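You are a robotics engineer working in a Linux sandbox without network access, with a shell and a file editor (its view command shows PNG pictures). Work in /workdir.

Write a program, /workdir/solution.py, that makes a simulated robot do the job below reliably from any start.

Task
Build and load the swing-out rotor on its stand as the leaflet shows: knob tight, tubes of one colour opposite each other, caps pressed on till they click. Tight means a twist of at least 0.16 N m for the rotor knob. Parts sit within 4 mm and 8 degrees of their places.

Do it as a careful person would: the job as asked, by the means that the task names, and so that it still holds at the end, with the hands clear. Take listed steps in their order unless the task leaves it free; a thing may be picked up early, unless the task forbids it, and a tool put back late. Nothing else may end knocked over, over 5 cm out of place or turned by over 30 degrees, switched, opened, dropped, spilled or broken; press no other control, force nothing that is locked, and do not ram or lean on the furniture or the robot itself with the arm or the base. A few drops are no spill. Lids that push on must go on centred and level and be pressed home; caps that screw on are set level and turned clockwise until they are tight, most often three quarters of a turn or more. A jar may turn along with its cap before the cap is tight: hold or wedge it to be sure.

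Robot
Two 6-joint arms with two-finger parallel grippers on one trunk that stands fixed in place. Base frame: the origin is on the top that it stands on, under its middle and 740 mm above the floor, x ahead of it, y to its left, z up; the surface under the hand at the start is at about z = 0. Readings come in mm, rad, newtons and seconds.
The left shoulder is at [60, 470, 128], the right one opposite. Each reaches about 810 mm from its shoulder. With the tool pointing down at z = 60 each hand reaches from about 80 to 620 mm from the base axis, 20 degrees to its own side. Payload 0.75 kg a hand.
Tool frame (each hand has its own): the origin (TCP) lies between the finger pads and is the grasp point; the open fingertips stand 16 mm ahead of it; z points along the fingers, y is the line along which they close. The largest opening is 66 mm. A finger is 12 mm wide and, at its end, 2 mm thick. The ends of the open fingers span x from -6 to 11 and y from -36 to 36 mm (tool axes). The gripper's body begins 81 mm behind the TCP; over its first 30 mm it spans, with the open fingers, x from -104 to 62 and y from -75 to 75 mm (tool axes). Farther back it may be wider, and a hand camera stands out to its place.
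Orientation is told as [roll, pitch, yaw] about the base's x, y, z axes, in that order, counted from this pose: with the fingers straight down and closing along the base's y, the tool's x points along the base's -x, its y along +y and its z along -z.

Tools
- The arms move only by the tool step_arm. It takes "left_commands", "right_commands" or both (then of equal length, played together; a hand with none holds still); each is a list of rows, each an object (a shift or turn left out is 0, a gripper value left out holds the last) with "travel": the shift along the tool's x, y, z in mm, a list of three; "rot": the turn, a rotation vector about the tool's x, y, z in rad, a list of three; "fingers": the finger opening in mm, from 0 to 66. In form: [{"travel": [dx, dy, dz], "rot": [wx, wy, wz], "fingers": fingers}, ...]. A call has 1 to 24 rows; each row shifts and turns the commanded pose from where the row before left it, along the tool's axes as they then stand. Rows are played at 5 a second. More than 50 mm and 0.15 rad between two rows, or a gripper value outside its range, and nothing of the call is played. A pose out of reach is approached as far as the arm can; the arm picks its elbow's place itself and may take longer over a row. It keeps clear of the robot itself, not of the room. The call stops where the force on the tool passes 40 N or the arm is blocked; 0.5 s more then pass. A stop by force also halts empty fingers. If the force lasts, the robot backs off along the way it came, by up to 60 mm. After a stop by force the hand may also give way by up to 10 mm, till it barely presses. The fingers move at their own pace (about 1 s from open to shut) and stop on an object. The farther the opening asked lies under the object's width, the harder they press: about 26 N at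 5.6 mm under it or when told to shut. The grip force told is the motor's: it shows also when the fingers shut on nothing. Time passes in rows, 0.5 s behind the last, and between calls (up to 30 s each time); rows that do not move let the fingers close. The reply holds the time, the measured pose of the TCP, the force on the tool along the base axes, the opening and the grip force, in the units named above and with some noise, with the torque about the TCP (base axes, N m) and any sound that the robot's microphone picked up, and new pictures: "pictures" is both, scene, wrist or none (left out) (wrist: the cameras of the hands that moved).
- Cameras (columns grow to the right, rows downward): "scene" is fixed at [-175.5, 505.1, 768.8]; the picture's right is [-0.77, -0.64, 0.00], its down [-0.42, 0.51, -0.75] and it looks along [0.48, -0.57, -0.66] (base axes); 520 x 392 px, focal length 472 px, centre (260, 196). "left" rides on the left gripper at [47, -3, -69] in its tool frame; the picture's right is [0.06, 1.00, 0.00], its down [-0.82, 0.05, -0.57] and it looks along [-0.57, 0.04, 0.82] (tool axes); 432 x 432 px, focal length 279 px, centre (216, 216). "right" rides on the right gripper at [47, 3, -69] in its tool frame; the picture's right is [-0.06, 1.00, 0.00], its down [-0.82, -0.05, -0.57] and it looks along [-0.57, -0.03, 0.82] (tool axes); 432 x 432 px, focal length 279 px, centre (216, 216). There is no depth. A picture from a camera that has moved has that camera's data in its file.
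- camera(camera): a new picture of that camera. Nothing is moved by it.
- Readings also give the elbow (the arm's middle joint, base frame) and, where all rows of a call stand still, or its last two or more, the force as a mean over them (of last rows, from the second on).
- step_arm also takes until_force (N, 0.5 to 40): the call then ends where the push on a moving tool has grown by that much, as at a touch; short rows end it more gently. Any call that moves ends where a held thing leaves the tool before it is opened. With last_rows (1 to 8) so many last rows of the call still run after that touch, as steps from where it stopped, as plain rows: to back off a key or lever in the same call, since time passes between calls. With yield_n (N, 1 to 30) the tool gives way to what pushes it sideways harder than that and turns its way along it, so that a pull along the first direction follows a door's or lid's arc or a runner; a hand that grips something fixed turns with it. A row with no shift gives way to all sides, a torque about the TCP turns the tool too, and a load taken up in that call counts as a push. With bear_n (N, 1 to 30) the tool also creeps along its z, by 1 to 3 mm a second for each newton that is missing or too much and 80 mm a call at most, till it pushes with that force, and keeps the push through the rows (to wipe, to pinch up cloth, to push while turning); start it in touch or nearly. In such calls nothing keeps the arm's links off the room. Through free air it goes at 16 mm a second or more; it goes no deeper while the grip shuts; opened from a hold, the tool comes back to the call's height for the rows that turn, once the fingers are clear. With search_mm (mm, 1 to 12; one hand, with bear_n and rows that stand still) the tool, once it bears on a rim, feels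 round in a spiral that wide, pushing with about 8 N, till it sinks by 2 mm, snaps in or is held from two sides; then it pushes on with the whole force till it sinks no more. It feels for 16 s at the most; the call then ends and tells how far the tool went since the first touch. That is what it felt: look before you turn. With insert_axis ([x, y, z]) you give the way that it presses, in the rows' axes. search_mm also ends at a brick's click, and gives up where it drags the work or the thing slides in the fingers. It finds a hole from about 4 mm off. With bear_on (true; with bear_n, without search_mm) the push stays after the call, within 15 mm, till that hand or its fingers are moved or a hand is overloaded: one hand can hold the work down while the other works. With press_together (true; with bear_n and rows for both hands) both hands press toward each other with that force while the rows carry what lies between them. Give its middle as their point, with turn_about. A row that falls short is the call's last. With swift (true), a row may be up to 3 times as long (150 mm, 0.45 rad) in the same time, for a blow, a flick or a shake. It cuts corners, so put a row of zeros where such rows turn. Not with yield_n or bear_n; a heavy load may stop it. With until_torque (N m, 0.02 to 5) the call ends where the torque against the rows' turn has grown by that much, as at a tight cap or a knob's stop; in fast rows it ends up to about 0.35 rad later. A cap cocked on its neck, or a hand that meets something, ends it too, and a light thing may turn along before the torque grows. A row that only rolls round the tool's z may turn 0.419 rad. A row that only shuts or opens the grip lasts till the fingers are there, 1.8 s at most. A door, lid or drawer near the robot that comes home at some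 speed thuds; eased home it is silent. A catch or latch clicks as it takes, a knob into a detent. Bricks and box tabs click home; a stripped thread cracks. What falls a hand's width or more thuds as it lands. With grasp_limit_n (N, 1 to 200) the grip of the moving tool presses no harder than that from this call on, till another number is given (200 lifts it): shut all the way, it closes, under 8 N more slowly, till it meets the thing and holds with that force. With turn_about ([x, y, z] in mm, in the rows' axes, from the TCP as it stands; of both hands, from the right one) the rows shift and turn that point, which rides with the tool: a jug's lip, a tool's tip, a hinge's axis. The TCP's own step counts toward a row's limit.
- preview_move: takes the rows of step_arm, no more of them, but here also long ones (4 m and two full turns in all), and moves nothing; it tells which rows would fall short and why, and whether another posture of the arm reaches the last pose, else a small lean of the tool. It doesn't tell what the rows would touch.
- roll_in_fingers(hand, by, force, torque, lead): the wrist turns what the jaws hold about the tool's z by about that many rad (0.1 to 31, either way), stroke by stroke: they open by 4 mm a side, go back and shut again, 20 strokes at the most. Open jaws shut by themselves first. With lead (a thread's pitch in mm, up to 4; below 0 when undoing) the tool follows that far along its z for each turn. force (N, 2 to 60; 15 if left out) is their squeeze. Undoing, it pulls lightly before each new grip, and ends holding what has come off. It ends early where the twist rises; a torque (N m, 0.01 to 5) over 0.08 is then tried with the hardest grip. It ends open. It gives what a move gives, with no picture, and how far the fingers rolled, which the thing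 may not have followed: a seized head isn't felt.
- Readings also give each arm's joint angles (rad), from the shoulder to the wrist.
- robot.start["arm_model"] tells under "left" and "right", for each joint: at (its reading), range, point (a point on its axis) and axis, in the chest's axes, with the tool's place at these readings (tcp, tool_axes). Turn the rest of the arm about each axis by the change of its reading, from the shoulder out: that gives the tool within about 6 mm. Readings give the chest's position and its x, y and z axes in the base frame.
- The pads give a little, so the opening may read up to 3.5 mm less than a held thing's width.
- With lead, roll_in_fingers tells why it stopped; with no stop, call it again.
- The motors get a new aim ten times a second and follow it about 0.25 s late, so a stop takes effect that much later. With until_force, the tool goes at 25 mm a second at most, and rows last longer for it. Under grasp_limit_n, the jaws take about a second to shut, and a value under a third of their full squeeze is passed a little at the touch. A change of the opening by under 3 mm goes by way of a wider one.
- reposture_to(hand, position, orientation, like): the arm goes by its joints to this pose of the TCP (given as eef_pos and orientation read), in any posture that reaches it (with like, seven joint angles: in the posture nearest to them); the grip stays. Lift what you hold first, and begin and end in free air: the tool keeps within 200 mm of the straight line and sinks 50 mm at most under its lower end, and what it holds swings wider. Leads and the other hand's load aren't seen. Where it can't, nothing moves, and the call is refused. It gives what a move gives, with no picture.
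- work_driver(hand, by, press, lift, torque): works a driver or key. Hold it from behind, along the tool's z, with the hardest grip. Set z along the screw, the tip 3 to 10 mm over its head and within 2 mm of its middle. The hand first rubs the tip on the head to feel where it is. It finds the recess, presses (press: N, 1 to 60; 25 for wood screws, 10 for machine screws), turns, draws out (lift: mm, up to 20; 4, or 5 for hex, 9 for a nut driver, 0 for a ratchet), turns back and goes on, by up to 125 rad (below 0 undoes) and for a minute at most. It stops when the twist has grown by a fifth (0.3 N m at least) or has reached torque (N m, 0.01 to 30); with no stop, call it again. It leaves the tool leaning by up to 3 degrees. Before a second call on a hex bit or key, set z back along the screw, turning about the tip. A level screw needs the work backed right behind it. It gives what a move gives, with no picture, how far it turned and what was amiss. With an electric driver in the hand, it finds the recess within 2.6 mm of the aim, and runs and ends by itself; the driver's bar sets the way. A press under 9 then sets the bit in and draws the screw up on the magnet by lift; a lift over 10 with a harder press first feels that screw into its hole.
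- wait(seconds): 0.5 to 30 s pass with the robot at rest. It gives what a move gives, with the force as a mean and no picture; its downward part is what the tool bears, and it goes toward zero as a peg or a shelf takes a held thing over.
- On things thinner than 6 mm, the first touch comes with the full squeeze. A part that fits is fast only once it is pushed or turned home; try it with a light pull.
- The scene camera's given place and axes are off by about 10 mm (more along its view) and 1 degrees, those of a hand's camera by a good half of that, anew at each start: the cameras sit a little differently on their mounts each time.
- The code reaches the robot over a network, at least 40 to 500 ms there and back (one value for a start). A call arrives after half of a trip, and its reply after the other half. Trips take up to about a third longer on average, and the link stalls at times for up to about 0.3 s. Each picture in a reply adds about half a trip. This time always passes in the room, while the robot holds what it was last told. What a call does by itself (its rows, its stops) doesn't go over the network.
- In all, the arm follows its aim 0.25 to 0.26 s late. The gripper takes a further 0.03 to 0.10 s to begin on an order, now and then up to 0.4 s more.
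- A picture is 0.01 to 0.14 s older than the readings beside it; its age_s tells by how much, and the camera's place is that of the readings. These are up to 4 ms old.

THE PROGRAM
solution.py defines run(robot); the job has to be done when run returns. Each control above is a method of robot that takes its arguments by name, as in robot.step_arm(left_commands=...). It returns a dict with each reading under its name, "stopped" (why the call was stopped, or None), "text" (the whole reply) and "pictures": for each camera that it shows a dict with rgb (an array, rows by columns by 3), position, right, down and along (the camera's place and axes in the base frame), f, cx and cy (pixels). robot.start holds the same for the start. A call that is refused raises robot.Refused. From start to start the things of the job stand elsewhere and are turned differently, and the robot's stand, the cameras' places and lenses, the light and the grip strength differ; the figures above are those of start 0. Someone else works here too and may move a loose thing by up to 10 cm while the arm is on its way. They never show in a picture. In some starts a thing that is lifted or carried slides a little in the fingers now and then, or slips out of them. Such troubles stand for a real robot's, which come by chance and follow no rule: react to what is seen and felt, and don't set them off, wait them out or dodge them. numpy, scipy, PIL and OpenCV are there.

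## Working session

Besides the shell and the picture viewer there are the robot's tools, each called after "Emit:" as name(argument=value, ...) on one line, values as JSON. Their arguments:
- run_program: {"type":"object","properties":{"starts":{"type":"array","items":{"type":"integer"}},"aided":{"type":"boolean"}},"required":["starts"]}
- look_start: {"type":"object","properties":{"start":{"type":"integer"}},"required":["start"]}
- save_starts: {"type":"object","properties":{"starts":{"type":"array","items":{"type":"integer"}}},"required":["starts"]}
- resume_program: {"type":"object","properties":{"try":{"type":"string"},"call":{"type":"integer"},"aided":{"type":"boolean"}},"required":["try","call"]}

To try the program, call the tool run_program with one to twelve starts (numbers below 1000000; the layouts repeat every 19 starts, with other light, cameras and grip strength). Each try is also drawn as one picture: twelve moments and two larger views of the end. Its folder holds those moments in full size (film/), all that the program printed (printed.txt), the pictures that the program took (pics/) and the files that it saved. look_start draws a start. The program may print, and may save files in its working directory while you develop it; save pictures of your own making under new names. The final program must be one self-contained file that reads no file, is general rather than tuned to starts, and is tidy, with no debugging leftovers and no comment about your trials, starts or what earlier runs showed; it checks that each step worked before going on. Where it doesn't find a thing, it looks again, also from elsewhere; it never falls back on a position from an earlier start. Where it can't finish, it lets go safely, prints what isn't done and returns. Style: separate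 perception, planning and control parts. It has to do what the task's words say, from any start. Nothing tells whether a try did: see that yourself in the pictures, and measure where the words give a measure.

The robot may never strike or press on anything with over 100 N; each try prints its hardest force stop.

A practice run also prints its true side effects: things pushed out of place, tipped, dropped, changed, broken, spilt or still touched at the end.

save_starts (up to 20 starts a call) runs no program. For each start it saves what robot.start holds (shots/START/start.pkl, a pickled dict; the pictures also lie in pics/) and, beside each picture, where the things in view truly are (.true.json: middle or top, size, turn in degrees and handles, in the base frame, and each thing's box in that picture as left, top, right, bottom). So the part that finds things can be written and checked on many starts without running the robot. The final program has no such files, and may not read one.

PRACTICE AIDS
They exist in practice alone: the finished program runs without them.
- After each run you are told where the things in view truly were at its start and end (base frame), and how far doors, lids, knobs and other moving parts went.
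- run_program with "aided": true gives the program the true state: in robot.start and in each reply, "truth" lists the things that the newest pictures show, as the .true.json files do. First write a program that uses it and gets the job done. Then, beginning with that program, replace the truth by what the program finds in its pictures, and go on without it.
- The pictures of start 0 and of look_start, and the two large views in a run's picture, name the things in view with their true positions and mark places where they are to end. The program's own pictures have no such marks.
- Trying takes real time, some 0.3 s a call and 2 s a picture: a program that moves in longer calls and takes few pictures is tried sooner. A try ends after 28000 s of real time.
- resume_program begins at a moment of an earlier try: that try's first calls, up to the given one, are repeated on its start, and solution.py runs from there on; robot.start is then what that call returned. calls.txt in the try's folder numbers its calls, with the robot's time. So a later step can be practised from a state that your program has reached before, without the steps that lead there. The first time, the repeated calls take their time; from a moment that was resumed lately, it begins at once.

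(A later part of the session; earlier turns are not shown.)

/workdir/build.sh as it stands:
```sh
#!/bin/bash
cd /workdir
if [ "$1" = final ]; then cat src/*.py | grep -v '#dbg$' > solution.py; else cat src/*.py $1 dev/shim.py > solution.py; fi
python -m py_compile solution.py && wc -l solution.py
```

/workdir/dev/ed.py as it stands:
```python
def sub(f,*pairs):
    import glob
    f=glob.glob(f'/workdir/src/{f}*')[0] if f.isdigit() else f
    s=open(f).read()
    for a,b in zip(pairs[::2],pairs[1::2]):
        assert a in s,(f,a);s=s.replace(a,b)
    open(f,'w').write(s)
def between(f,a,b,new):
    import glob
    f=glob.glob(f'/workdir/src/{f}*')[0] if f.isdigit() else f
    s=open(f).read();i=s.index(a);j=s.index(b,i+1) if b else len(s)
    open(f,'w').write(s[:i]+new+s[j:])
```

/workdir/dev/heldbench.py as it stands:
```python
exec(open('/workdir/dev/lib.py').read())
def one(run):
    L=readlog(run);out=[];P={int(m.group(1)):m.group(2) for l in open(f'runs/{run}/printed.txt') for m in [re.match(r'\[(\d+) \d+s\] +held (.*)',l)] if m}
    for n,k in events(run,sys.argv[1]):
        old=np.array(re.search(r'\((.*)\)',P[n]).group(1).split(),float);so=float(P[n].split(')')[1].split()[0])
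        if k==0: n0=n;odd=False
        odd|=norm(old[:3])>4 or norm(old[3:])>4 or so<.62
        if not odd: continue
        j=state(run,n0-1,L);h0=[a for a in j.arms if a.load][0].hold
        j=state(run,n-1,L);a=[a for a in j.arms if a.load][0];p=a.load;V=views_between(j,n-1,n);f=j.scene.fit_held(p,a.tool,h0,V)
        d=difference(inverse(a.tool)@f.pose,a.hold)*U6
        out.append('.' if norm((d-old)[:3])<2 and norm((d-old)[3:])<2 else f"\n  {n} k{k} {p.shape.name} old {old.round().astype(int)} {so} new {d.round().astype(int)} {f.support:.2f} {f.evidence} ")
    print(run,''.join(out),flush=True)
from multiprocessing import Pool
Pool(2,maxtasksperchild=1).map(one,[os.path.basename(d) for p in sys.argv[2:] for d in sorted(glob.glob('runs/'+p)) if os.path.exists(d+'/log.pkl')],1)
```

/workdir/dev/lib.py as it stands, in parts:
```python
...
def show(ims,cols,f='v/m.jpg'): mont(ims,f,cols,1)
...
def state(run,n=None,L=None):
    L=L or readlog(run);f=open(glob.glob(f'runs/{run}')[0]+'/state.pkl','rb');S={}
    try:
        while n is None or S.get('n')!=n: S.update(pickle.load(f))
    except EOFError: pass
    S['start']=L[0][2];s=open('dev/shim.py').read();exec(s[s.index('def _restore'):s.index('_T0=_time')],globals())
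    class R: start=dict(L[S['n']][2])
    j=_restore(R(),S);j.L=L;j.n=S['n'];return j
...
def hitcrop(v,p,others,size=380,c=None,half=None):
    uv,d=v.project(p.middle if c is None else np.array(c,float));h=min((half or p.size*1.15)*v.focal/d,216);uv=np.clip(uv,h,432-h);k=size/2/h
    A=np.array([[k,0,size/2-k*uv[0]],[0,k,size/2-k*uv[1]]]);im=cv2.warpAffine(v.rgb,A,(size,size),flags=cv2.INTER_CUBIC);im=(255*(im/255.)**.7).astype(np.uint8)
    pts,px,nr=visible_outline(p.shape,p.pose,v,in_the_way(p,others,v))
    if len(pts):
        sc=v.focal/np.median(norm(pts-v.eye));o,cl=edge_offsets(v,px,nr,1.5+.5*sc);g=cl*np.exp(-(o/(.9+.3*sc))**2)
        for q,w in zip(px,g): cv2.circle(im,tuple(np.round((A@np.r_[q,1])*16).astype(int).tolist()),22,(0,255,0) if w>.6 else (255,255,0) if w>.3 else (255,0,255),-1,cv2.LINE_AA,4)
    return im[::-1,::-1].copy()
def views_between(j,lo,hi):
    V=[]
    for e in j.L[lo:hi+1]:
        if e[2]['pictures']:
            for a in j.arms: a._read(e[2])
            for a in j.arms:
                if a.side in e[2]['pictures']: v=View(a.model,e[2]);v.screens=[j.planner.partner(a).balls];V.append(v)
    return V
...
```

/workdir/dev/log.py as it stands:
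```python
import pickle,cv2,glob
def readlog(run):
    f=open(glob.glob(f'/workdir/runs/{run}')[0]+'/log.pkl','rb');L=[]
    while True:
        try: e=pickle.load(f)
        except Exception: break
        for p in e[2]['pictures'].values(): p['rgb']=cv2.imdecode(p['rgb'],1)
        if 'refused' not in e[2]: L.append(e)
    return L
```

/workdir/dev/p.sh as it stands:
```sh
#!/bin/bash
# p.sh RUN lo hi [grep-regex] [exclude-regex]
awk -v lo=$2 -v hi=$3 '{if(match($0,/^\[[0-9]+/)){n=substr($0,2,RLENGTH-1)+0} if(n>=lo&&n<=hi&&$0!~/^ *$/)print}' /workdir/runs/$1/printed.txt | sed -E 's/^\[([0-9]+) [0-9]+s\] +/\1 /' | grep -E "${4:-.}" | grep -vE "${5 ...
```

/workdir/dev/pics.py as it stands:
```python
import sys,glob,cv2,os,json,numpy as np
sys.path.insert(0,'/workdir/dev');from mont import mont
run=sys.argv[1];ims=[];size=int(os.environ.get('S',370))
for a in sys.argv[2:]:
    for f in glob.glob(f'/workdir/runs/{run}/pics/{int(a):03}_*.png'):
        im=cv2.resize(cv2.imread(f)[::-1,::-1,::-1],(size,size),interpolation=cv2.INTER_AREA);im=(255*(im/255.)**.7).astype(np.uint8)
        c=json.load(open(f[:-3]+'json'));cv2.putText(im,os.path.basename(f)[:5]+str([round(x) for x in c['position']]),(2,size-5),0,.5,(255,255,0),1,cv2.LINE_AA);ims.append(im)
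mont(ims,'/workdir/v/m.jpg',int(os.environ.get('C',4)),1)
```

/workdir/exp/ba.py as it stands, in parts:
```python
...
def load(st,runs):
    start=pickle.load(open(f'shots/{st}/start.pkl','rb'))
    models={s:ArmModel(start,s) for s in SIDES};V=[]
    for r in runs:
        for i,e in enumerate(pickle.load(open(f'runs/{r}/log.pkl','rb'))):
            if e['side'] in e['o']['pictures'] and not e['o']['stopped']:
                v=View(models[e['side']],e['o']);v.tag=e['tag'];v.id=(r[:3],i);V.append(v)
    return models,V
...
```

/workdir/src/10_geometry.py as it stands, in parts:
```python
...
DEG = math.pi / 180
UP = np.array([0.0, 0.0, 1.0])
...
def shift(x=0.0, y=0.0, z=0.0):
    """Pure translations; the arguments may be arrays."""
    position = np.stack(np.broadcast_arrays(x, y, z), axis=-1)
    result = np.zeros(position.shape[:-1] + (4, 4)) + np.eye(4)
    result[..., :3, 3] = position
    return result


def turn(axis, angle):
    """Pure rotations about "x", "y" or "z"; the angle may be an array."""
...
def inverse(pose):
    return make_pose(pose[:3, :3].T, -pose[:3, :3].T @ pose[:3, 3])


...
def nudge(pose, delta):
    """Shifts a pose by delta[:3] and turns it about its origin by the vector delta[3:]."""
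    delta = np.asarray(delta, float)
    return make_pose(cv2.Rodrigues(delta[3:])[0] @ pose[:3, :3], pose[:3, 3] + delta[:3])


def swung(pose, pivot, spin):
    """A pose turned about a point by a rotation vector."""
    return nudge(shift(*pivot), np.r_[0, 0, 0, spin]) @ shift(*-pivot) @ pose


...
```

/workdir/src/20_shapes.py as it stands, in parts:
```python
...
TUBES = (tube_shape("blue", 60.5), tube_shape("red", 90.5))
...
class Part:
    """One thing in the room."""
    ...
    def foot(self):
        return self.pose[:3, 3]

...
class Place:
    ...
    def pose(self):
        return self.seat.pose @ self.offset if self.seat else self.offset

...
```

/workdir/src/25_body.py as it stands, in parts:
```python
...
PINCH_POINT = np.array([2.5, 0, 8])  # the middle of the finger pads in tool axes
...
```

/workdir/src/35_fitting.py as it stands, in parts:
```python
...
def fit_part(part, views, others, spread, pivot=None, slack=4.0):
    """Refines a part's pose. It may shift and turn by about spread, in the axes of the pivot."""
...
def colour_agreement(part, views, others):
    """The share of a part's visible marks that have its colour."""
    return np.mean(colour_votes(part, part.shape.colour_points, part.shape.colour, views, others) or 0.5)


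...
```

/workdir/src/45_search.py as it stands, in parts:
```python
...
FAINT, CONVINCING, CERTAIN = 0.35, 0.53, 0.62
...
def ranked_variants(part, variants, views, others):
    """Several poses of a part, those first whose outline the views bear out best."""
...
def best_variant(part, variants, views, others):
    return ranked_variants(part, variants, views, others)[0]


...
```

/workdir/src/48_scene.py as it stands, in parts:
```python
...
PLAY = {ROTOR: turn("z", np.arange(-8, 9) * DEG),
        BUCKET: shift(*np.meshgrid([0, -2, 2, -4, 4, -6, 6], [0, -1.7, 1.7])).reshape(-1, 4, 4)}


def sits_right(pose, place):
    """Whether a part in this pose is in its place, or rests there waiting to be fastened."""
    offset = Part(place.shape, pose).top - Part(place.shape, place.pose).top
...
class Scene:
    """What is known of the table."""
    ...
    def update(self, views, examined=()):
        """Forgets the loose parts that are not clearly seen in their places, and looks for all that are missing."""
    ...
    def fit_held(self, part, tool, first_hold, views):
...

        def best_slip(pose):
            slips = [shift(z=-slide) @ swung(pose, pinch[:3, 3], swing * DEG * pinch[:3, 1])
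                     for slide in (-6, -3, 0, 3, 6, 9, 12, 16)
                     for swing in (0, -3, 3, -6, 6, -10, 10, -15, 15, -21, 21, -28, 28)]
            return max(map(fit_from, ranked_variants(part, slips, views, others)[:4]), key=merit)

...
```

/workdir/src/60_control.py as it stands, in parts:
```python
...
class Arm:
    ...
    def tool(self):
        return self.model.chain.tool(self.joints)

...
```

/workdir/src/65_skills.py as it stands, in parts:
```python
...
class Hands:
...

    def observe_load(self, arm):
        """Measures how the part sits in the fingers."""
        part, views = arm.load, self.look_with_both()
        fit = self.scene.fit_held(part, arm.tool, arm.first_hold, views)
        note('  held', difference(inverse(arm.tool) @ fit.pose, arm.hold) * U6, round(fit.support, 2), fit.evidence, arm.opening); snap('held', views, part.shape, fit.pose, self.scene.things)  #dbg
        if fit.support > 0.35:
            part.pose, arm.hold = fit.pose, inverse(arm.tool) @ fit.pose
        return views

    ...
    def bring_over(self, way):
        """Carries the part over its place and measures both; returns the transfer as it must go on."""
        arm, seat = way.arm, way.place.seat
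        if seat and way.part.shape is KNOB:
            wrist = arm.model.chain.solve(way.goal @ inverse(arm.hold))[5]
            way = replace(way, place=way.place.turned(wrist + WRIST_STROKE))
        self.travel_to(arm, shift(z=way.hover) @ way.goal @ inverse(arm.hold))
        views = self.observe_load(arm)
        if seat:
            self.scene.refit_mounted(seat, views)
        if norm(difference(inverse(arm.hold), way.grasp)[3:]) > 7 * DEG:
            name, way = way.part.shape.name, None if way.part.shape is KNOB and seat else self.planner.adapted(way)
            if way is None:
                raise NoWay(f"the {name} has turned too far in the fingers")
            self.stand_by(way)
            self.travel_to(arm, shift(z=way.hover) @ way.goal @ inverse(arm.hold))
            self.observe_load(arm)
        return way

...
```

```bash
cd /workdir; cat > /tmp/x.py <<'E'
MODE=os.environ['M']
def fit_held(self, part, tool, first_hold, views):
    pinch = tool @ shift(*PINCH_POINT)
    others = self.others(part)
    def fit_from(guess, slack=4.0):
        return fit_part(Part(part.shape, guess), views, others, [2, 0.7, 2, 0.02, 0.1, 0.03], pinch, slack)
    def merit(fit):
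        return fit.support + 0.25 * part.shape.opaque * colour_agreement(Part(part.shape, fit.pose), views, others)
    def best_slip(pose,xs=(0,),slack=4):
        slips = [shift(z=-slide) @ shift(*x*pinch[:3,0]) @ swung(pose, pinch[:3, 3], swing * DEG * pinch[:3, 1])
                 for slide in (-6, -3, 0, 3, 6, 9, 12, 16) for x in xs
                 for swing in (0, -3, 3, -6, 6, -10, 10, -15, 15, -21, 21, -28, 28)]
        return max((fit_from(g,slack) for g in ranked_variants(part, slips, views, others)[:4]), key=merit)
    def clearly_better(rival, fit):
        lead = max(0.06, 7 / (1 + rival.evidence))
        return rival if merit(rival) > merit(fit) + lead and rival.support > fit.support else fit
    if 'A' in MODE: rival=best_slip(part.pose,(-3.5,0,3.5))
    elif 'B' in MODE: rival=best_slip(part.pose,slack=6.5)
    else: rival=best_slip(part.pose)
    first=fit_from(part.pose)
    if 'b' in MODE: rival=max([rival,fit_from(fit_from(rival.pose,7).pose),fit_from(fit_from(part.pose,8).pose)],key=merit)
    if 'C' in MODE:
        for _ in range(2):
            N=[pinch@nudge(np.eye(4),np.array([x,0,z,c*DEG,s*DEG,0]))@inverse(pinch)@rival.pose for x in (-3,0,3) for z in (-3,0,3) for s in (-4,-2,0,2,4) for c in (0,)]
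            old=rival;rival=max([rival,*map(fit_from,ranked_variants(part,N,views,others)[:4])],key=merit)
            if merit(rival)<merit(old)+.02: break
    fit = clearly_better(rival, first)
    if part.shape.period:
        fit = fit_from(best_variant(part, fit.pose @ turn("z", np.arange(-24, 25, 2) * DEG), views, others), 1.0)
    return fit
Scene.fit_held=fit_held
E
for m in 0 A B b C; do echo == $m; X=/tmp/x.py M=$m R=2 OMP_NUM_THREADS=1 python3 dev/heldconv.py . '030_start12*' '030_start13[1-2]' | cut -c1-55; done
```

```text
== 0
adapter 44 bad 15 time 0.63 sup ok [0.63 0.81] [(4, 0.6
blue tube 20 bad 9 time 0.64 sup ok [0.6  0.77] [(2, 0.
bucket 50 bad 9 time 0.91 sup ok [0.65 0.75] [(3, 0.59)
cap 40 bad 8 time 0.62 sup ok [0.59 0.71] [(9, 0.61), (
collar 12 bad 4 time 0.62 sup ok [0.66 0.82] [(4, 0.41)
knob 22 bad 5 time 0.48 sup ok [0.62 0.72] [(3, 0.54), 
red tube 24 bad 11 time 0.66 sup ok [0.67 0.8 ] [(2, 0.
rotor 10 bad 0 time 1.59 sup ok [0.6 0.8] []
== A
adapter 44 bad 3 time 1.98 sup ok [0.73 0.82] [(3, 0.8)
blue tube 20 bad 7 time 1.63 sup ok [0.65 0.75] [(10, 0
bucket 50 bad 4 time 2.22 sup ok [0.71 0.79] [(4, 0.74)
cap 40 bad 2 time 1.34 sup ok [0.67 0.74] [(3, 0.79), (
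collar 12 bad 2 time 1.79 sup ok [0.81 0.83] [(7, 0.69)
knob 22 bad 0 time 1.34 sup ok [0.66 0.74] []
red tube 24 bad 7 time 1.79 sup ok [0.67 0.8 ] [(2, 0.7
rotor 10 bad 0 time 4.17 sup ok [0.77 0.81] []
== B
adapter 44 bad 2 time 1.01 sup ok [0.73 0.82] [(2, 0.66
blue tube 20 bad 3 time 0.94 sup ok [0.62 0.72] [(2, 0.
bucket 50 bad 4 time 1.22 sup ok [0.69 0.79] [(3, 0.7),
cap 40 bad 1 time 0.86 sup ok [0.64 0.73] [(3, 0.62)]
collar 12 bad 5 time 1.07 sup ok [0.67 0.83] [(4, 0.41)
knob 22 bad 7 time 0.81 sup ok [0.56 0.71] [(3, 0.39), 
red tube 24 bad 8 time 0.98 sup ok [0.71 0.79] [(7, 0.7
rotor 10 bad 0 time 1.82 sup ok [0.76 0.81] []
== b
Still running in the background as job /tmp/bash_jobs.1000/fc9efb930cca (pid 13047).
```

```bash
cd /workdir; while [ ! -f /tmp/bash_jobs.1000/fc9efb930cca/rc ]; do sleep 3; done; tail -18 /tmp/bash_jobs.1000/fc9efb930cca/stdout
```

```text
== b
adapter 44 bad 0 time 1.0 sup ok [0.71 0.83] []
blue tube 20 bad 6 time 0.87 sup ok [0.61 0.78] [(2, 0.
bucket 50 bad 4 time 1.5 sup ok [0.72 0.79] [(4, 0.74),
cap 40 bad 2 time 0.84 sup ok [0.69 0.76] [(3, 0.65), (
collar 12 bad 1 time 0.86 sup ok [0.63 0.83] [(2, 0.57)
knob 22 bad 4 time 0.76 sup ok [0.68 0.75] [(3, 0.54), 
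red tube 24 bad 5 time 1.07 sup ok [0.69 0.8 ] [(2, 0.7
rotor 10 bad 0 time 2.38 sup ok [0.77 0.81] []
== C
adapter 44 bad 2 time 1.17 sup ok [0.74 0.83] [(4, 0.64
blue tube 20 bad 3 time 1.33 sup ok [0.62 0.77] [(2, 0.
bucket 50 bad 4 time 1.41 sup ok [0.72 0.8 ] [(2, 0.75)
cap 40 bad 3 time 0.97 sup ok [0.71 0.77] [(4, 0.58), (
collar 12 bad 2 time 0.95 sup ok [0.72 0.83] [(4, 0.41)
knob 22 bad 2 time 0.8 sup ok [0.61 0.74] [(4, 0.55), (
red tube 24 bad 6 time 1.19 sup ok [0.69 0.8 ] [(3, 0.7
rotor 10 bad 0 time 2.24 sup ok [0.77 0.81] []
```

```bash
cd /workdir; cat > /tmp/e.py <<'E'
exec(open('/workdir/dev/ed.py').read())
between('48','        def best_slip(pose):','        def clearly_better','''        def best_of(pose, slides, creeps, swings):
            slips = [shift(*creep * pinch[:3, 0] - slide * UP) @ swung(pose, pinch[:3, 3], swing * DEG * pinch[:3, 1])
                     for slide, creep, swing in itertools.product(slides, creeps, swings)]
            likeliest = ranked_variants(part, slips, views, others)[:4]
            return max(map(fit_from, [*likeliest, fit_from(pose, 7.5).pose]), key=merit)

        def best_slip(pose):
            rough = best_of(pose, (-6, -3, 0, 3, 6, 9, 12, 16), [0], np.outer((0, 3, 6, 10, 15, 21, 28), (1, -1)).flat[1:])
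            return max(rough, best_of(rough.pose, (-3, 0, 3), (-3, 0, 3), (-4, -2, 0, 2, 4)), key=merit)

''')
sub('48','''            rough = best_of(pose, (-6, -3, 0, 3, 6, 9, 12, 16), [0], np.outer((0, 3, 6, 10, 15, 21, 28), (1, -1)).flat[1:])
            return max(rough, best_of(rough.pose, (-3, 0, 3), (-3, 0, 3), (-4, -2, 0, 2, 4)), key=merit)
''','''            rough = best_of(pose, *LARGE_SLIPS)
            return max(rough, best_of(rough.pose, *SMALL_SLIPS), key=merit)
''','''.reshape(-1, 4, 4)}
''','''.reshape(-1, 4, 4)}
# How a part can move in the fingers: down and along the pads in mm, and about the pinch in degrees.
LARGE_SLIPS = (-6, -3, 0, 3, 6, 9, 12, 16), (0,), (0, -3, 3, -6, 6, -10, 10, -15, 15, -21, 21, -28, 28)
SMALL_SLIPS = (-3, 0, 3), (-3, 0, 3), (-4, -2, 0, 2, 4)
''')
E
python3 /tmp/e.py; R=2 OMP_NUM_THREADS=1 python3 dev/heldconv.py . '030_start12*' '030_start13[1-2]' | cut -c1-135;  OMP_NUM_THREADS=1 python3 /tmp/t2.py
```

```text
adapter 44 bad 1 time 1.05 sup ok [0.74 0.83] [(2, 0.65)]
blue tube 20 bad 3 time 1.49 sup ok [0.65 0.75] [(2, 0.7), (2, 0.72), (2, 0.72)]
bucket 50 bad 3 time 1.32 sup ok [0.71 0.79] [(3, 0.76), (3, 0.72), (3, 0.7)]
cap 40 bad 0 time 0.9 sup ok [0.71 0.77] []
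collar 12 bad 2 time 0.88 sup ok [0.81 0.83] [(6, 0.66), (6, 0.69)]
knob 22 bad 3 time 0.78 sup ok [0.68 0.75] [(5, 0.57), (3, 0.62), (3, 0.61)]
red tube 24 bad 5 time 1.14 sup ok [0.69 0.8 ] [(3, 0.76), (7, 0.79), (7, 0.8), (2, 0.7), (4, 0.75)]
rotor 10 bad 0 time 1.98 sup ok [0.77 0.81] []
[ 338.14 -162.83   23.96]
725 tool [ 346.31 -158.52  265.48] before [ 345.62 -159.3   143.17] after [ 343.29 -160.18  145.52] lean 3.2666707151334786 0.84190881055115 117
732 tool [ 344.66 -159.79  149.26] before [ 342.04 -161.67   29.3 ] after [ 343.81 -159.75   29.19] lean 1.8648909038529942 0.8341598907538615 26
737 tool [ 343.77 -158.66  253.87] before [ 338.14 -162.83  143.46] after [ 345.34 -152.12  148.95] lean 5.958256344826197 0.5894504274303499 95
741 tool [ 343.66 -160.84  253.9 ] before [ 338.14 -162.83  143.46] after [ 336.88 -166.4   133.79] lean 5.292079251772686 0.7919657324721366 117
750 tool [ 342.17 -160.37  253.67] before [ 338.14 -162.83  143.46] after [ 337.28 -165.48  133.4 ] lean 4.510131050412831 0.8140597167081552 117
763 tool [ 341.89 -159.25  253.1 ] before [ 338.14 -162.83  143.46] after [ 336.03 -167.21  133.56] lean 5.927438286639661 0.7678868118226541 115
846 tool [ 341.59 -158.97  250.75] before [ 338.14 -162.83  143.46] after [ 335.04 -167.71  131.31] lean 6.499675654184323 0.8280115611994167 114
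```

```bash
cd /workdir; sed -i 's/if not odd: continue/if not odd and not os.environ.get("ALL"): continue/' dev/heldbench.py; ALL=1 OMP_NUM_THREADS=1 timeout 575 python3 dev/heldbench.py . '030*' 2>&1 | tail -80
```

```text
030_start121 ............................
  677 k0 red tube old [-7  1 -5  0 -3  0] 0.53 new [-2  2  1 -1  3  1] 0.79 119 ...............
030_start125 .....
  163 k1 collar old [-2  0  2  0 -2  0] 0.65 new [-4  0  5  0 -5  0] 0.74 71 ......................
  487 k1 blue tube old [-11   0   1   0  -5   0] 0.62 new [ 9  0 -6  0  4  0] 0.67 36 ...
  536 k1 red tube old [10  0  1  0  5  0] 0.58 new [-53   0  18   0 -28   0] 0.51 61 ........
030_start127 .........................................
030_start131 .....................................
  603 k0 cap old [ 1  0 -1  0  1  0] 0.7 new [ 1  0 -2  0 -1  0] 0.76 115 .
030_start132 ..............................................
030_start133 ...........................................
030_start134 ..........
  271 k0 bucket old [0 0 0 0 0 0] 0.79 new [ 0  0  0  0  0 -4] 0.80 158 ...............................
030_start135 .............................
  605 k1 blue tube old [1 0 0 0 0 0] 0.72 new [ 5  0 -3  0  3  0] 0.70 37 ............
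030_start136 ...............
  524 k1 bucket old [  0   1   0   0   0 -13] 0.83 new [ 0  1  0 -1  0  7] 0.82 105 ......................
  1007 k0 red tube old [-7  0  2  0 -4  0] 0.76 new [-5  0  2  0 -2  0] 0.70 53 
  1107 k0 red tube old [ 0  3 -6  0  4  1] 0.71 new [ 0  9 -1  0  0  4] 0.86 92 ...........
030_start137 .
  113 k0 cap old [-1  0 -1  0 -3  0] 0.86 new [0 0 1 0 1 0] 0.78 51 
  134 k0 bucket old [ 0  1  0  4  0 -3] 0.74 new [ 0  1  0  1  0 -1] 0.75 120 ......................................
```

```bash
cd /workdir; cat > /tmp/v.py <<'E'
exec(open('/workdir/dev/lib.py').read())
ims=[]
for run,n in [(a.split(':')[0],int(a.split(':')[1])) for a in sys.argv[1:]]:
    L=readlog(run);j=state(run,n-1,L);a=[a for a in j.arms if a.load][0];p=a.load;V=views_between(j,n-1,n)
    f0=fit_part(p,V,j.scene.others(p),[2, 0.7, 2, 0.02, 0.1, 0.03],a.tool@shift(*PINCH_POINT),4)
    f=j.scene.fit_held(p,a.tool,a.hold,V);print(run,n,p.foot,f0.pose[:3,3],f0.support,f0.evidence,f.pose[:3,3],f.support,f.evidence)
    for g in (f0,f): ims+=[hitcrop(v,Part(p.shape,g.pose),j.scene.others(p),330,c=p.top-20*p.pose[:3,2],half=45) for v in V]
show(ims,4)
E
OMP_NUM_THREADS=1 python3 /tmp/v.py 030_start125:487 030_start125:536 027_start114:697 030_start136:1107
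```

```text
030_start125 487 [ 464.91 -138.28   32.83] [ 460.58 -142.48   33.12] 0.4608805508572746 36 [ 457.09 -145.28   34.9 ] 0.6695227458120178 36
030_start125 536 [ 394.   -206.85   35.13] [ 391.17 -208.85   35.7 ] 0.35990545879445784 53 [ 391.17 -208.85   35.7 ] 0.35990545879445784 53
027_start114 697 [ 355.21 -162.93   30.27] [ 354.91 -163.26   29.62] 0.4343694220182917 26 [ 353.51 -163.96   37.46] 0.6316242903449796 38
030_start136 1107 [ 143.92 -144.3    40.58] [ 144.75 -147.19   39.44] 0.6252258408782122 93 [ 146.27 -152.9    41.14] 0.8634630629236042 92
```

View /workdir/v/m.jpg

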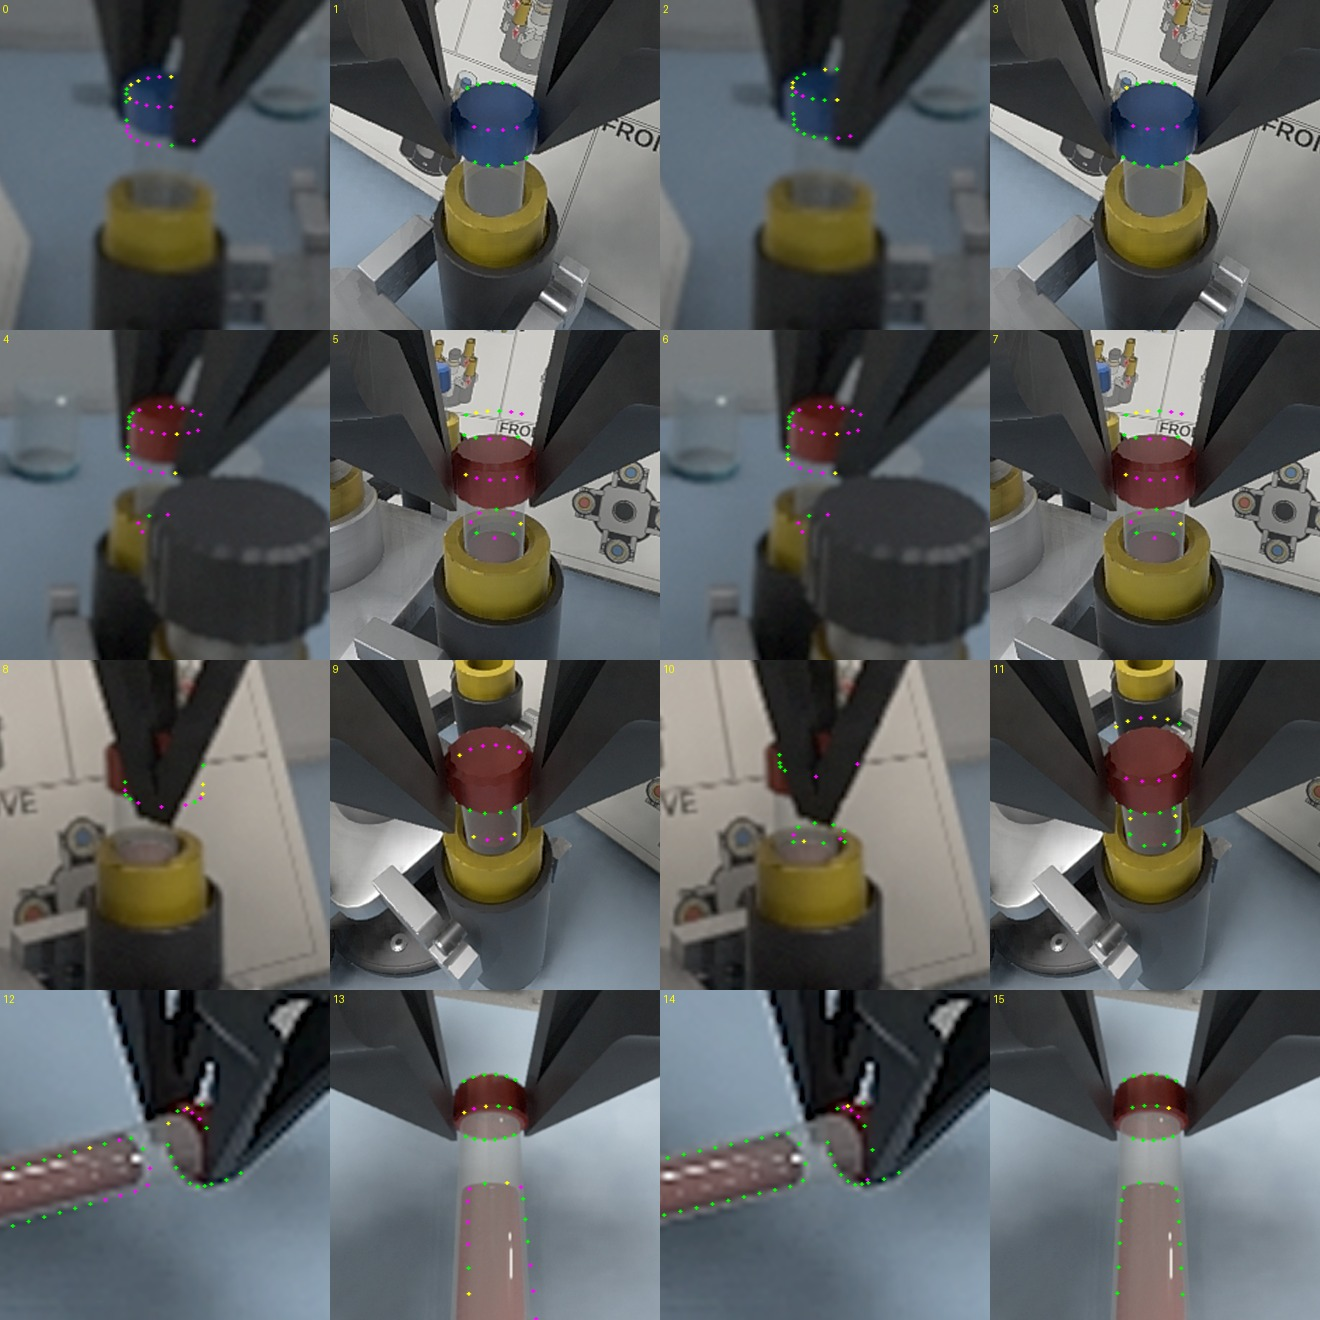

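```bash
cd /workdir; cat > /tmp/e.py <<'E'
exec(open('/workdir/dev/ed.py').read())
sub('65','''    def observe_load(self, arm):
        """Measures how the part sits in the fingers."""''','''    def observe_load(self, arm, least_hits=0):
        """Measures how the part sits in the fingers, if enough of its outline is found."""''',
'''        if fit.support > 0.35:
            part.pose, arm.hold''','''        if fit.support > FAINT and fit.support * fit.evidence > least_hits:
            part.pose, arm.hold''',
'''        self.observe_load(arm)
        if arm.load.foot[2] > home + 3.5:''','''        self.observe_load(arm, 40 * (arm.load.shape in TUBES))  # its lid alone does not tell how a tube sits
        if arm.load.foot[2] > home + 3.5:''')
E
python3 /tmp/e.py; python3 dev/pics.py 028_start127 501 502 526 527 616 617;  C=3 S=432 python3 dev/pics.py 028_start127 502 527 617; sed -n '524,536p' runs/028_start127/calls.txt;  dev/p.sh 021_start81 1117 1160 'moved|BLOCK|held|SETTLE'
```

```text
524 1148.7 s step_arm
525 1149.7 s step_arm
526 1152.8 s step_arm
527 1153.9 s step_arm
528 1157.3 s step_arm
529 1158.5 s step_arm
530 1160.9 s step_arm
531 1162.0 s step_arm
532 1164.4 s step_arm
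533 1165.5 s step_arm
534 1170.0 s step_arm
535 1171.1 s step_arm
536 1173.9 s step_arm
1117 SETTLE cap (-0.2 2.4 0.2) 0.34 0.79 144
1131 held (1.4 -0.8 -1.5 0.3 1.3 -0.0) 0.61 106 41.70
1132 moved 158.40 (1.3 -0.1 -0.2 0.2 -0.3 -0.1) F [0.0, 1.5, 2.1]
1133 moved 115.40 (8.7 5.0 27.7 3.5 -2.3 -0.1) F [2.7, -0.4, 28.2]
1134 moved 166.40 (-0.6 -0.0 0.1 0.0 -0.0 0.0) F [-2.3, -5.9, -3.2]
1135 moved 158.40 (-1.1 0.4 0.2 0.0 0.1 -0.0) F [0.3, 1.2, 1.0]
1136 moved 115.40 (6.8 2.8 24.0 2.6 -1.7 -0.5) F [1.4, -0.5, 27.4]
1137 moved 166.40 (-0.4 0.0 0.6 0.2 -0.1 0.1) F [-2.6, -5.7, -2.9]
1138 moved 158.40 (-0.4 0.3 0.2 0.0 0.0 0.0) F [0.1, 0.4, 1.4]
1139 moved 115.40 (5.6 3.7 23.9 2.4 -2.0 -0.0) F [2.7, 0.8, 27.4]
1140 moved 166.40 (-1.0 0.9 0.3 -0.1 -0.1 0.1) F [-2.9, -5.9, -3.2]
1141 moved 111.40 (8.3 4.2 27.0 3.1 -2.1 -0.2) F [2.5, -0.3, 30.0]
1141 BLOCKED
1142 moved 166.40 (-1.0 -0.0 0.0 0.1 0.0 -0.0) F [-2.4, -5.0, -2.4]
1146 held (-5.1 -0.4 -1.3 0.0 -9.2 -0.0) 0.54 102 40.10
1149 held (0.2 -0.1 -0.8 0.0 -0.1 0.0) 0.59 101 39.80
1150 moved 158.60 (0.1 -0.3 -1.4 -0.0 -0.1 -0.3) F [3.7, 7.1, 0.7]
1151 moved 115.60 (8.0 4.1 23.8 2.5 -2.2 -0.1) F [1.3, -1.3, 26.2]
1152 moved 166.60 (-0.8 1.1 -0.4 0.3 0.1 0.4) F [-3.3, -5.2, -2.4]
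1153 moved 158.60 (-1.0 1.1 -0.4 0.1 0.2 0.2) F [0.0, 0.7, 1.9]
1154 moved 115.60 (10.6 4.1 23.3 2.8 -2.2 -0.0) F [2.3, -0.4, 25.0]
1155 moved 166.60 (0.8 0.9 -0.8 0.1 -0.0 0.3) F [-2.1, -5.7, -2.4]
1156 moved 158.60 (0.0 0.5 -1.2 0.1 0.2 0.3) F [2.2, 3.0, 2.1]
1157 moved 115.60 (9.8 4.4 23.1 2.6 -2.3 0.0) F [2.1, 0.0, 26.0]
1158 moved 166.60 (-0.2 0.6 -0.6 -0.0 0.1 0.2) F [-2.6, -5.3, -2.2]
1159 moved 111.60 (11.7 4.2 26.6 2.9 -2.6 -0.2) F [3.6, -0.6, 26.8]
1159 BLOCKED
1160 moved 166.60 (0.1 1.0 -1.5 -0.2 0.1 0.2) F [-2.4, -4.6, -2.3]
```

View /workdir/v/m.jpg

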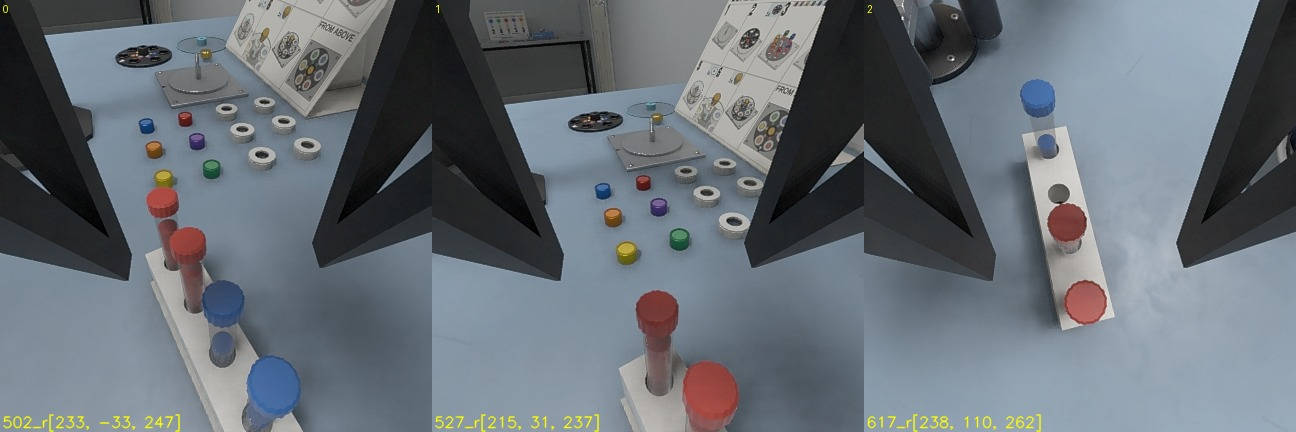

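```bash
cd /workdir; cat dev/dryplan.py; cat > /tmp/k.py <<'E'
import glob,pickle,re,numpy as np
for d in sorted(glob.glob('runs/030*')+glob.glob('runs/027*')):
    f=open(d+'/state.pkl','rb');S={}
    try:
        while 1: S.update(pickle.load(f))
    except EOFError: pass
    P={t[0]:t[1] for t in S['things']};y=lambda p:(np.degrees(np.arctan2(p[1,0],p[0,0]))+45)%90-45
    print(d[-3:],'stand %.1f rotor %.1f leaflet %.1f'%(y(P['stand']),y(P['rotor']),y(P['leaflet'])),re.findall(r'SKEW (.*)',open(d+'/printed.txt').read())[-1])
E
python3 /tmp/k.py;  python3 dev/endoff.py '027*'
```

```text
exec(open('/workdir/dev/lib.py').read())
import re
def note(*a): pass
def first_stock(run):
    for l in open(glob.glob(f'runs/{run}')[0]+'/printed.txt'):
        m=re.match(r'\[(\d+) \d+s\] STOCK',l)
        if m: return int(m.group(1))
def dry(run):
    j=state(run,first_stock(run));P=j.planner;out=[];T=time.time();k=0
    while k<40:
        try: ws=[P.next_transfer(j.scene.open_places())] if j.scene.open_places() else []
        except Exception as e: out.append(repr(e));break
        if not ws: break
        for w in ws:
            k+=1;a=w.arm;h=P.partner(a);q=P.lookout(w);n=[]
            def go(arm,q):
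                try: P.path(arm,q)
                except NoWay: n.append('X')
                arm.joints=q
            go(h,q if q is not None else h.model.chain.solve(station_pose(*PARKING[h.side])));S=a.model.chain.solve
            go(a,S(w.part.pose@w.grasp@shift(z=-60)));a.joints=S(shift(z=lift_for(w.part))@w.part.pose@w.grasp);a.load=w.part;a.hold=inverse(w.grasp);a.opening=HANDLING[w.part.shape].width
            go(a,S(shift(z=w.hover)@w.goal@w.grasp));a.load=None;a.opening=66;a.joints=S(w.goal@w.grasp@shift(z=-60));w.part.pose=w.goal;w.part.seat=None if w.place.stopover else w.place.seat;w.part.fastened=True
            out.append(f"{w.part.shape.name[:2]}{'' if w.place.seat else '*'}{'' if not w.place.stopover else '>'}{a.side[0].upper()}{w.cost:.0f}{''.join(n)}{'!' if q is None else ''}")
    print(run,int(run.split('start')[1])%19,j.scene.stand.foot[:2].round(),' '.join(out),f'{time.time()-T:.0f}s',flush=True)
if __name__=='__main__':
    from multiprocessing import Pool
    runs=[os.path.basename(d) for p in sys.argv[1:] for d in sorted(glob.glob('runs/'+p))]
    Pool(2,maxtasksperchild=1).map(dry,[r for r in runs if first_stock(r)],1)
113 stand -0.0 rotor 0.4 leaflet -0.0 (-0.5 1.5 0.6 0.6)
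114 stand -0.2 rotor 0.1 leaflet -0.4 (0.6 -0.1 -0.3 0.9)
115 stand 0.8 rotor 0.3 leaflet 0.6 (-1.3 0.3 0.5 -0.5)
116 stand 0.5 rotor 0.2 leaflet -0.7 (0.5 -0.9 -0.3 0.4)
117 stand -0.5 rotor -0.9 leaflet 0.5 (-0.6 0.5 -0.8 -0.1)
118 stand -0.1 rotor -0.2 leaflet -0.3 (-0.6 -0.1 0.3 -0.3)
119 stand 0.2 rotor -0.0 leaflet 0.3 (-0.9 -0.6 0.6 0.8)
120 stand 0.3 rotor 0.5 leaflet 2.9 (0.1 -0.4 -0.3 0.4)
121 stand -0.2 rotor -0.2 leaflet -0.2 (1.2 -1.1 1.0 -0.1)
125 stand 0.2 rotor 0.3 leaflet 0.8 (0.3 -0.0 0.8 0.6)
127 stand 0.2 rotor 0.5 leaflet -0.1 (1.0 -0.8 0.9 1.0)
131 stand 0.5 rotor 0.8 leaflet -0.2 (1.2 0.1 1.3 0.7)
132 stand 0.2 rotor 0.5 leaflet -0.0 (1.2 0.9 0.1 0.6)
133 stand 0.6 rotor 0.6 leaflet -0.4 (0.3 0.1 -0.5 0.2)
134 stand 0.6 rotor 0.8 leaflet 0.6 (1.1 0.7 0.2 -0.2)
135 stand 0.4 rotor 0.7 leaflet -0.6 (0.4 -0.0 -0.8 -0.3)
136 stand 0.2 rotor 0.4 leaflet 0.5 (0.3 1.0 -0.1 0.9)
137 stand -0.4 rotor -1.5 leaflet -0.3 (-0.4 -0.8 -0.3 -0.0)
027_start113 yaw 1.0 tang b [2 1 0 1] a [ 3  2 -1  0] t [ 4  2 -2 -1] rad t [ 0  2  1 -1] max 4.0
027_start114 yaw 0.0 tang b [-1 -1  1  1] a [-1 -1  1  1] t [-1 -1  2  1] rad t [-1  2  1 -3] max 3.2
027_start115 yaw 0.0 tang b [1 0 0 1] a [0 0 1 1] t [0 0 2 1] rad t [ 0  1 -1  1] max 2.2
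027_start116 yaw 0.0 tang b [1 0 0 1] a [1 1 0 1] t [1 2 0 1] rad t [ 1  0 -2  2] max 2.2
027_start117 yaw 0.0 tang b [ 1  0 -1 -1] a [ 1  0 -1 -1] t [ 2  0 -2 -1] rad t [ 1  2 -1  2] max 2.2
027_start118 yaw 0.0 tang b [ 0  0 -1  0] a [ 0 -1 -1 -1] t [-1 -1 -1 -1] rad t [ 0 -1  1  1] max 1.4
027_start119 yaw 0.0 tang b [ 1  0 -1  1] a [ 2 -1  0  2] t [3 0 1 1] rad t [ 1  1  0 -1] max 3.2
027_start120 yaw 1.0 tang b [0 1 0 1] a [0 1 0 1] t [0 2 0 2] rad t [ 0 -1 -1  3] max 3.6
rms [[0.56, 0.85], [1.02, 1.12], [1.37, 1.53]]
```

```bash
cd /workdir; OMP_NUM_THREADS=1 timeout 575 python3 dev/dryplan.py '030*' '022*' '027*' 2>&1 | cut -c10-230
```

```text
125 11 [ 393. -137.] bu*R1 bu*R1! roL4 coR2 knR1 buR2 buR2 buR1 buR1 adR2 adR1 adR1 adR1 reL3 blR2 reR2 blR1 caR1 caR1 caR1 caR1 47s
121 7 [339. -90.] ad*R1! bu*R1 kn*R1! co*L2 roL3 coR2 knR1 buR2 buR2 buR1 buR1 adR1 adR1 adR1 adR1 re>L2 reR1 blL2 reL2 blR2 caR2 caR1 caR1 caR1 56s
127 13 [ 397. -190.] bu*R1 kn*R1 co*R2! roR2 coR1 knR1 buR2 buR2 buR1 buR1 adR1 adR1 adR1 adR1 blR1 reR2 reR2! blR1 caR2 caR1 caR1 caR1 44s
131 17 [400. -91.] kn*R1 roL3 coR1 knR1 buL2 buR2 buR1 buR1 adR2 adR2 adR1 adR1 reL2 blR2 blR2 reR3 caR2 caR1 caR1 caR1 44s
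133 0 [351. -90.] bu*R1! ca*R1 kn*R1 roL3 coR1 knR1 buR2 buR2 buR1 buR2 adR1 adR2 adR1 adR1 re>L2 reR2 blL2 reL2 blR2 caR3 caR2 caR1 caR1 47s
132 18 [348. -89.] ad*R1 bu*R1! roL3 coR2 kn*L2 knR2 buL2 buR2 buR1 buR1 adR1 adR3 adR1 adR1 re>L2 reR2 blL2 reL2 blR2 caR2 caR1 caR1 caR1 59s
135 2 [394. -89.] ad*R1 bu*R1 kn*R1 co*R2 roL3 coR1 knR1 buR2 buR2 buR1 buR1 adR2 adR2 adR1 adR1 reL2 blR3 blR2 reR3 caR2 caR1 caR1 caR1 41s
134 1 [344. -89.] ad*R1 bu*R1 bu*L1 roL2 coR2 knR1 buR2 buR2 buR1 buR1 adR1 adR1 adR1 adR1 reL2 blR2 blR2 reR3 caR2 caR1 caR1 caR1 47s
136 3 [ 396. -143.] ad*R1 ad*R1 bu*R1 roR3 coR1 knR1 buR2 buR2 buR1 buR1 adR1 adR1 adR1 adR1 blR2 reR2 reR3 blR1 caR1 caR2 caR1 caR1 36s
137 4 [ 297. -142.] bu*R1 ca*R1! bu*R7 roR2 coR2 knR1 buR1 buR2 buR2 buR1 adR1 adR1 adR1 adR1 reR2 blR1 blR1 reR1 caR1 caR2 caR1 caR1 43s
83 7 [339. -90.] ad*R1! bu*R1 kn*R1! co*L2 roL3 coR2 knR1 buR2 buR2 buR1 buR1 adR1 adR1 adR1 adR1 re>L2 reR1 blL2 reL2 blR2 caR2 caR1 caR1 caR1 47s
84 8 [299. -88.] bu*R1 ca*R1! co*L2! roR2 coL2 knR1 buR2 buR2 buR1 buR1 adR1 adR1 adR1 adR1 reL2 blR2 blR2 reR2 caR2 caR1 caR1 caR1 43s
85 9 [ 400. -141.] bu*R1 bu*R1 kn*R1 roR3 coR2 knR1 buR2 buR2 buR1 buR2 adR4 adR1 adR1 adR1 blR1 reR2 reR1 blR1 caR1 caR1 caR1 caR1 39s
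86 10 [394. -89.] bu*R1 bu*R1 roL3 coR2 knR1 buR2 buR2 buR1 buR1 adR2 adR2 adR1 adR1 reL2 blR2 blR2 reR3 caR2 caR1 caR1 caR1 39s
87 11 [ 393. -137.] bu*R1 bu*R1! roL4 coR2 knR1 buR2 buR2 buR1 buR1 adR2 adR1 adR1 adR1 blR2 reR2 reR3 blR1 caR1 caR1 caR1 caR1 49s
88 12 [ 399. -135.] bu*R1 ca*R1! kn*R1 roR4 coR3 knR1 buR2 buR2 buR1 buR2 adR1 adR1 adR1 adR1 reL3 blR2 reR2 blR2 caR1 caR2 caR1 caR1 47s
89 13 [ 398. -190.] bu*R1 kn*R1 co*R2! roR2 coR1 knR1 buR2 buR2 buR1 buR2 adR1 adR1 adR1 adR1 blR1 reR2 reR2 blR1 caR2 caR1 caR1 caR1 46s
90 14 [347. -89.] ad*R1 ad*R1! ad*R1 ca*R1 co*R2 roL2 coR1 kn*R2 knR1 buR2 buR2 buR1 buR2 adR1 adR1 adR1 adR1 reL2 blR2 blR1 reR2 caR1 caR1 caR1 caR1 58s
91 15 [ 399. -138.] bu*R1 bu*R1 roR4 coR1 knR1 buR2 buR2 buR2 buR1 adR1 adR1 adR1 adR1 reL3 blR2 reR2 blR1 caR1 caR1 caR1 caR1 50s
92 16 [ 399. -143.] ad*R1 ad*R1! ca*R1 kn*R1 ro*L1 roR1 coR3 knR1 buR2 buR2 buR1 buR1 adR1 adR1 adR1 adR1 re>L3 reR1 reL3 blR2 blR3 caR1 caR2 caR1 caR1 71s
113 18 [348. -88.] ad*R1 bu*R1! roL3 coR2 kn*L2 knR2 buL2 buR2 buR1 buR1 adR1 adR3 adR1 adR1 re>L2 reR2 blL2 reL2 blR2 caR2 caR1 caR1 caR1 72s
114 0 [351. -90.] bu*R1! ca*R1 kn*R1 roL3 coR1 knR1 buR2 buR2 buR1 buR2 adR1 adR2 adR1 adR1 re>L2 reR2 blL2 reL2 blR2 caR3 caR2 caR1 caR1 65s
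```

```bash
cd /workdir; pkill -f dryplan; ./build.sh; python3 -m pyflakes solution.py 2>&1 | head; df -h /workdir | tail -1
```

```text
2932 solution.py
python3.13: No module named pyflakes
/dev/vda        252G   19G   63G  23% /
```

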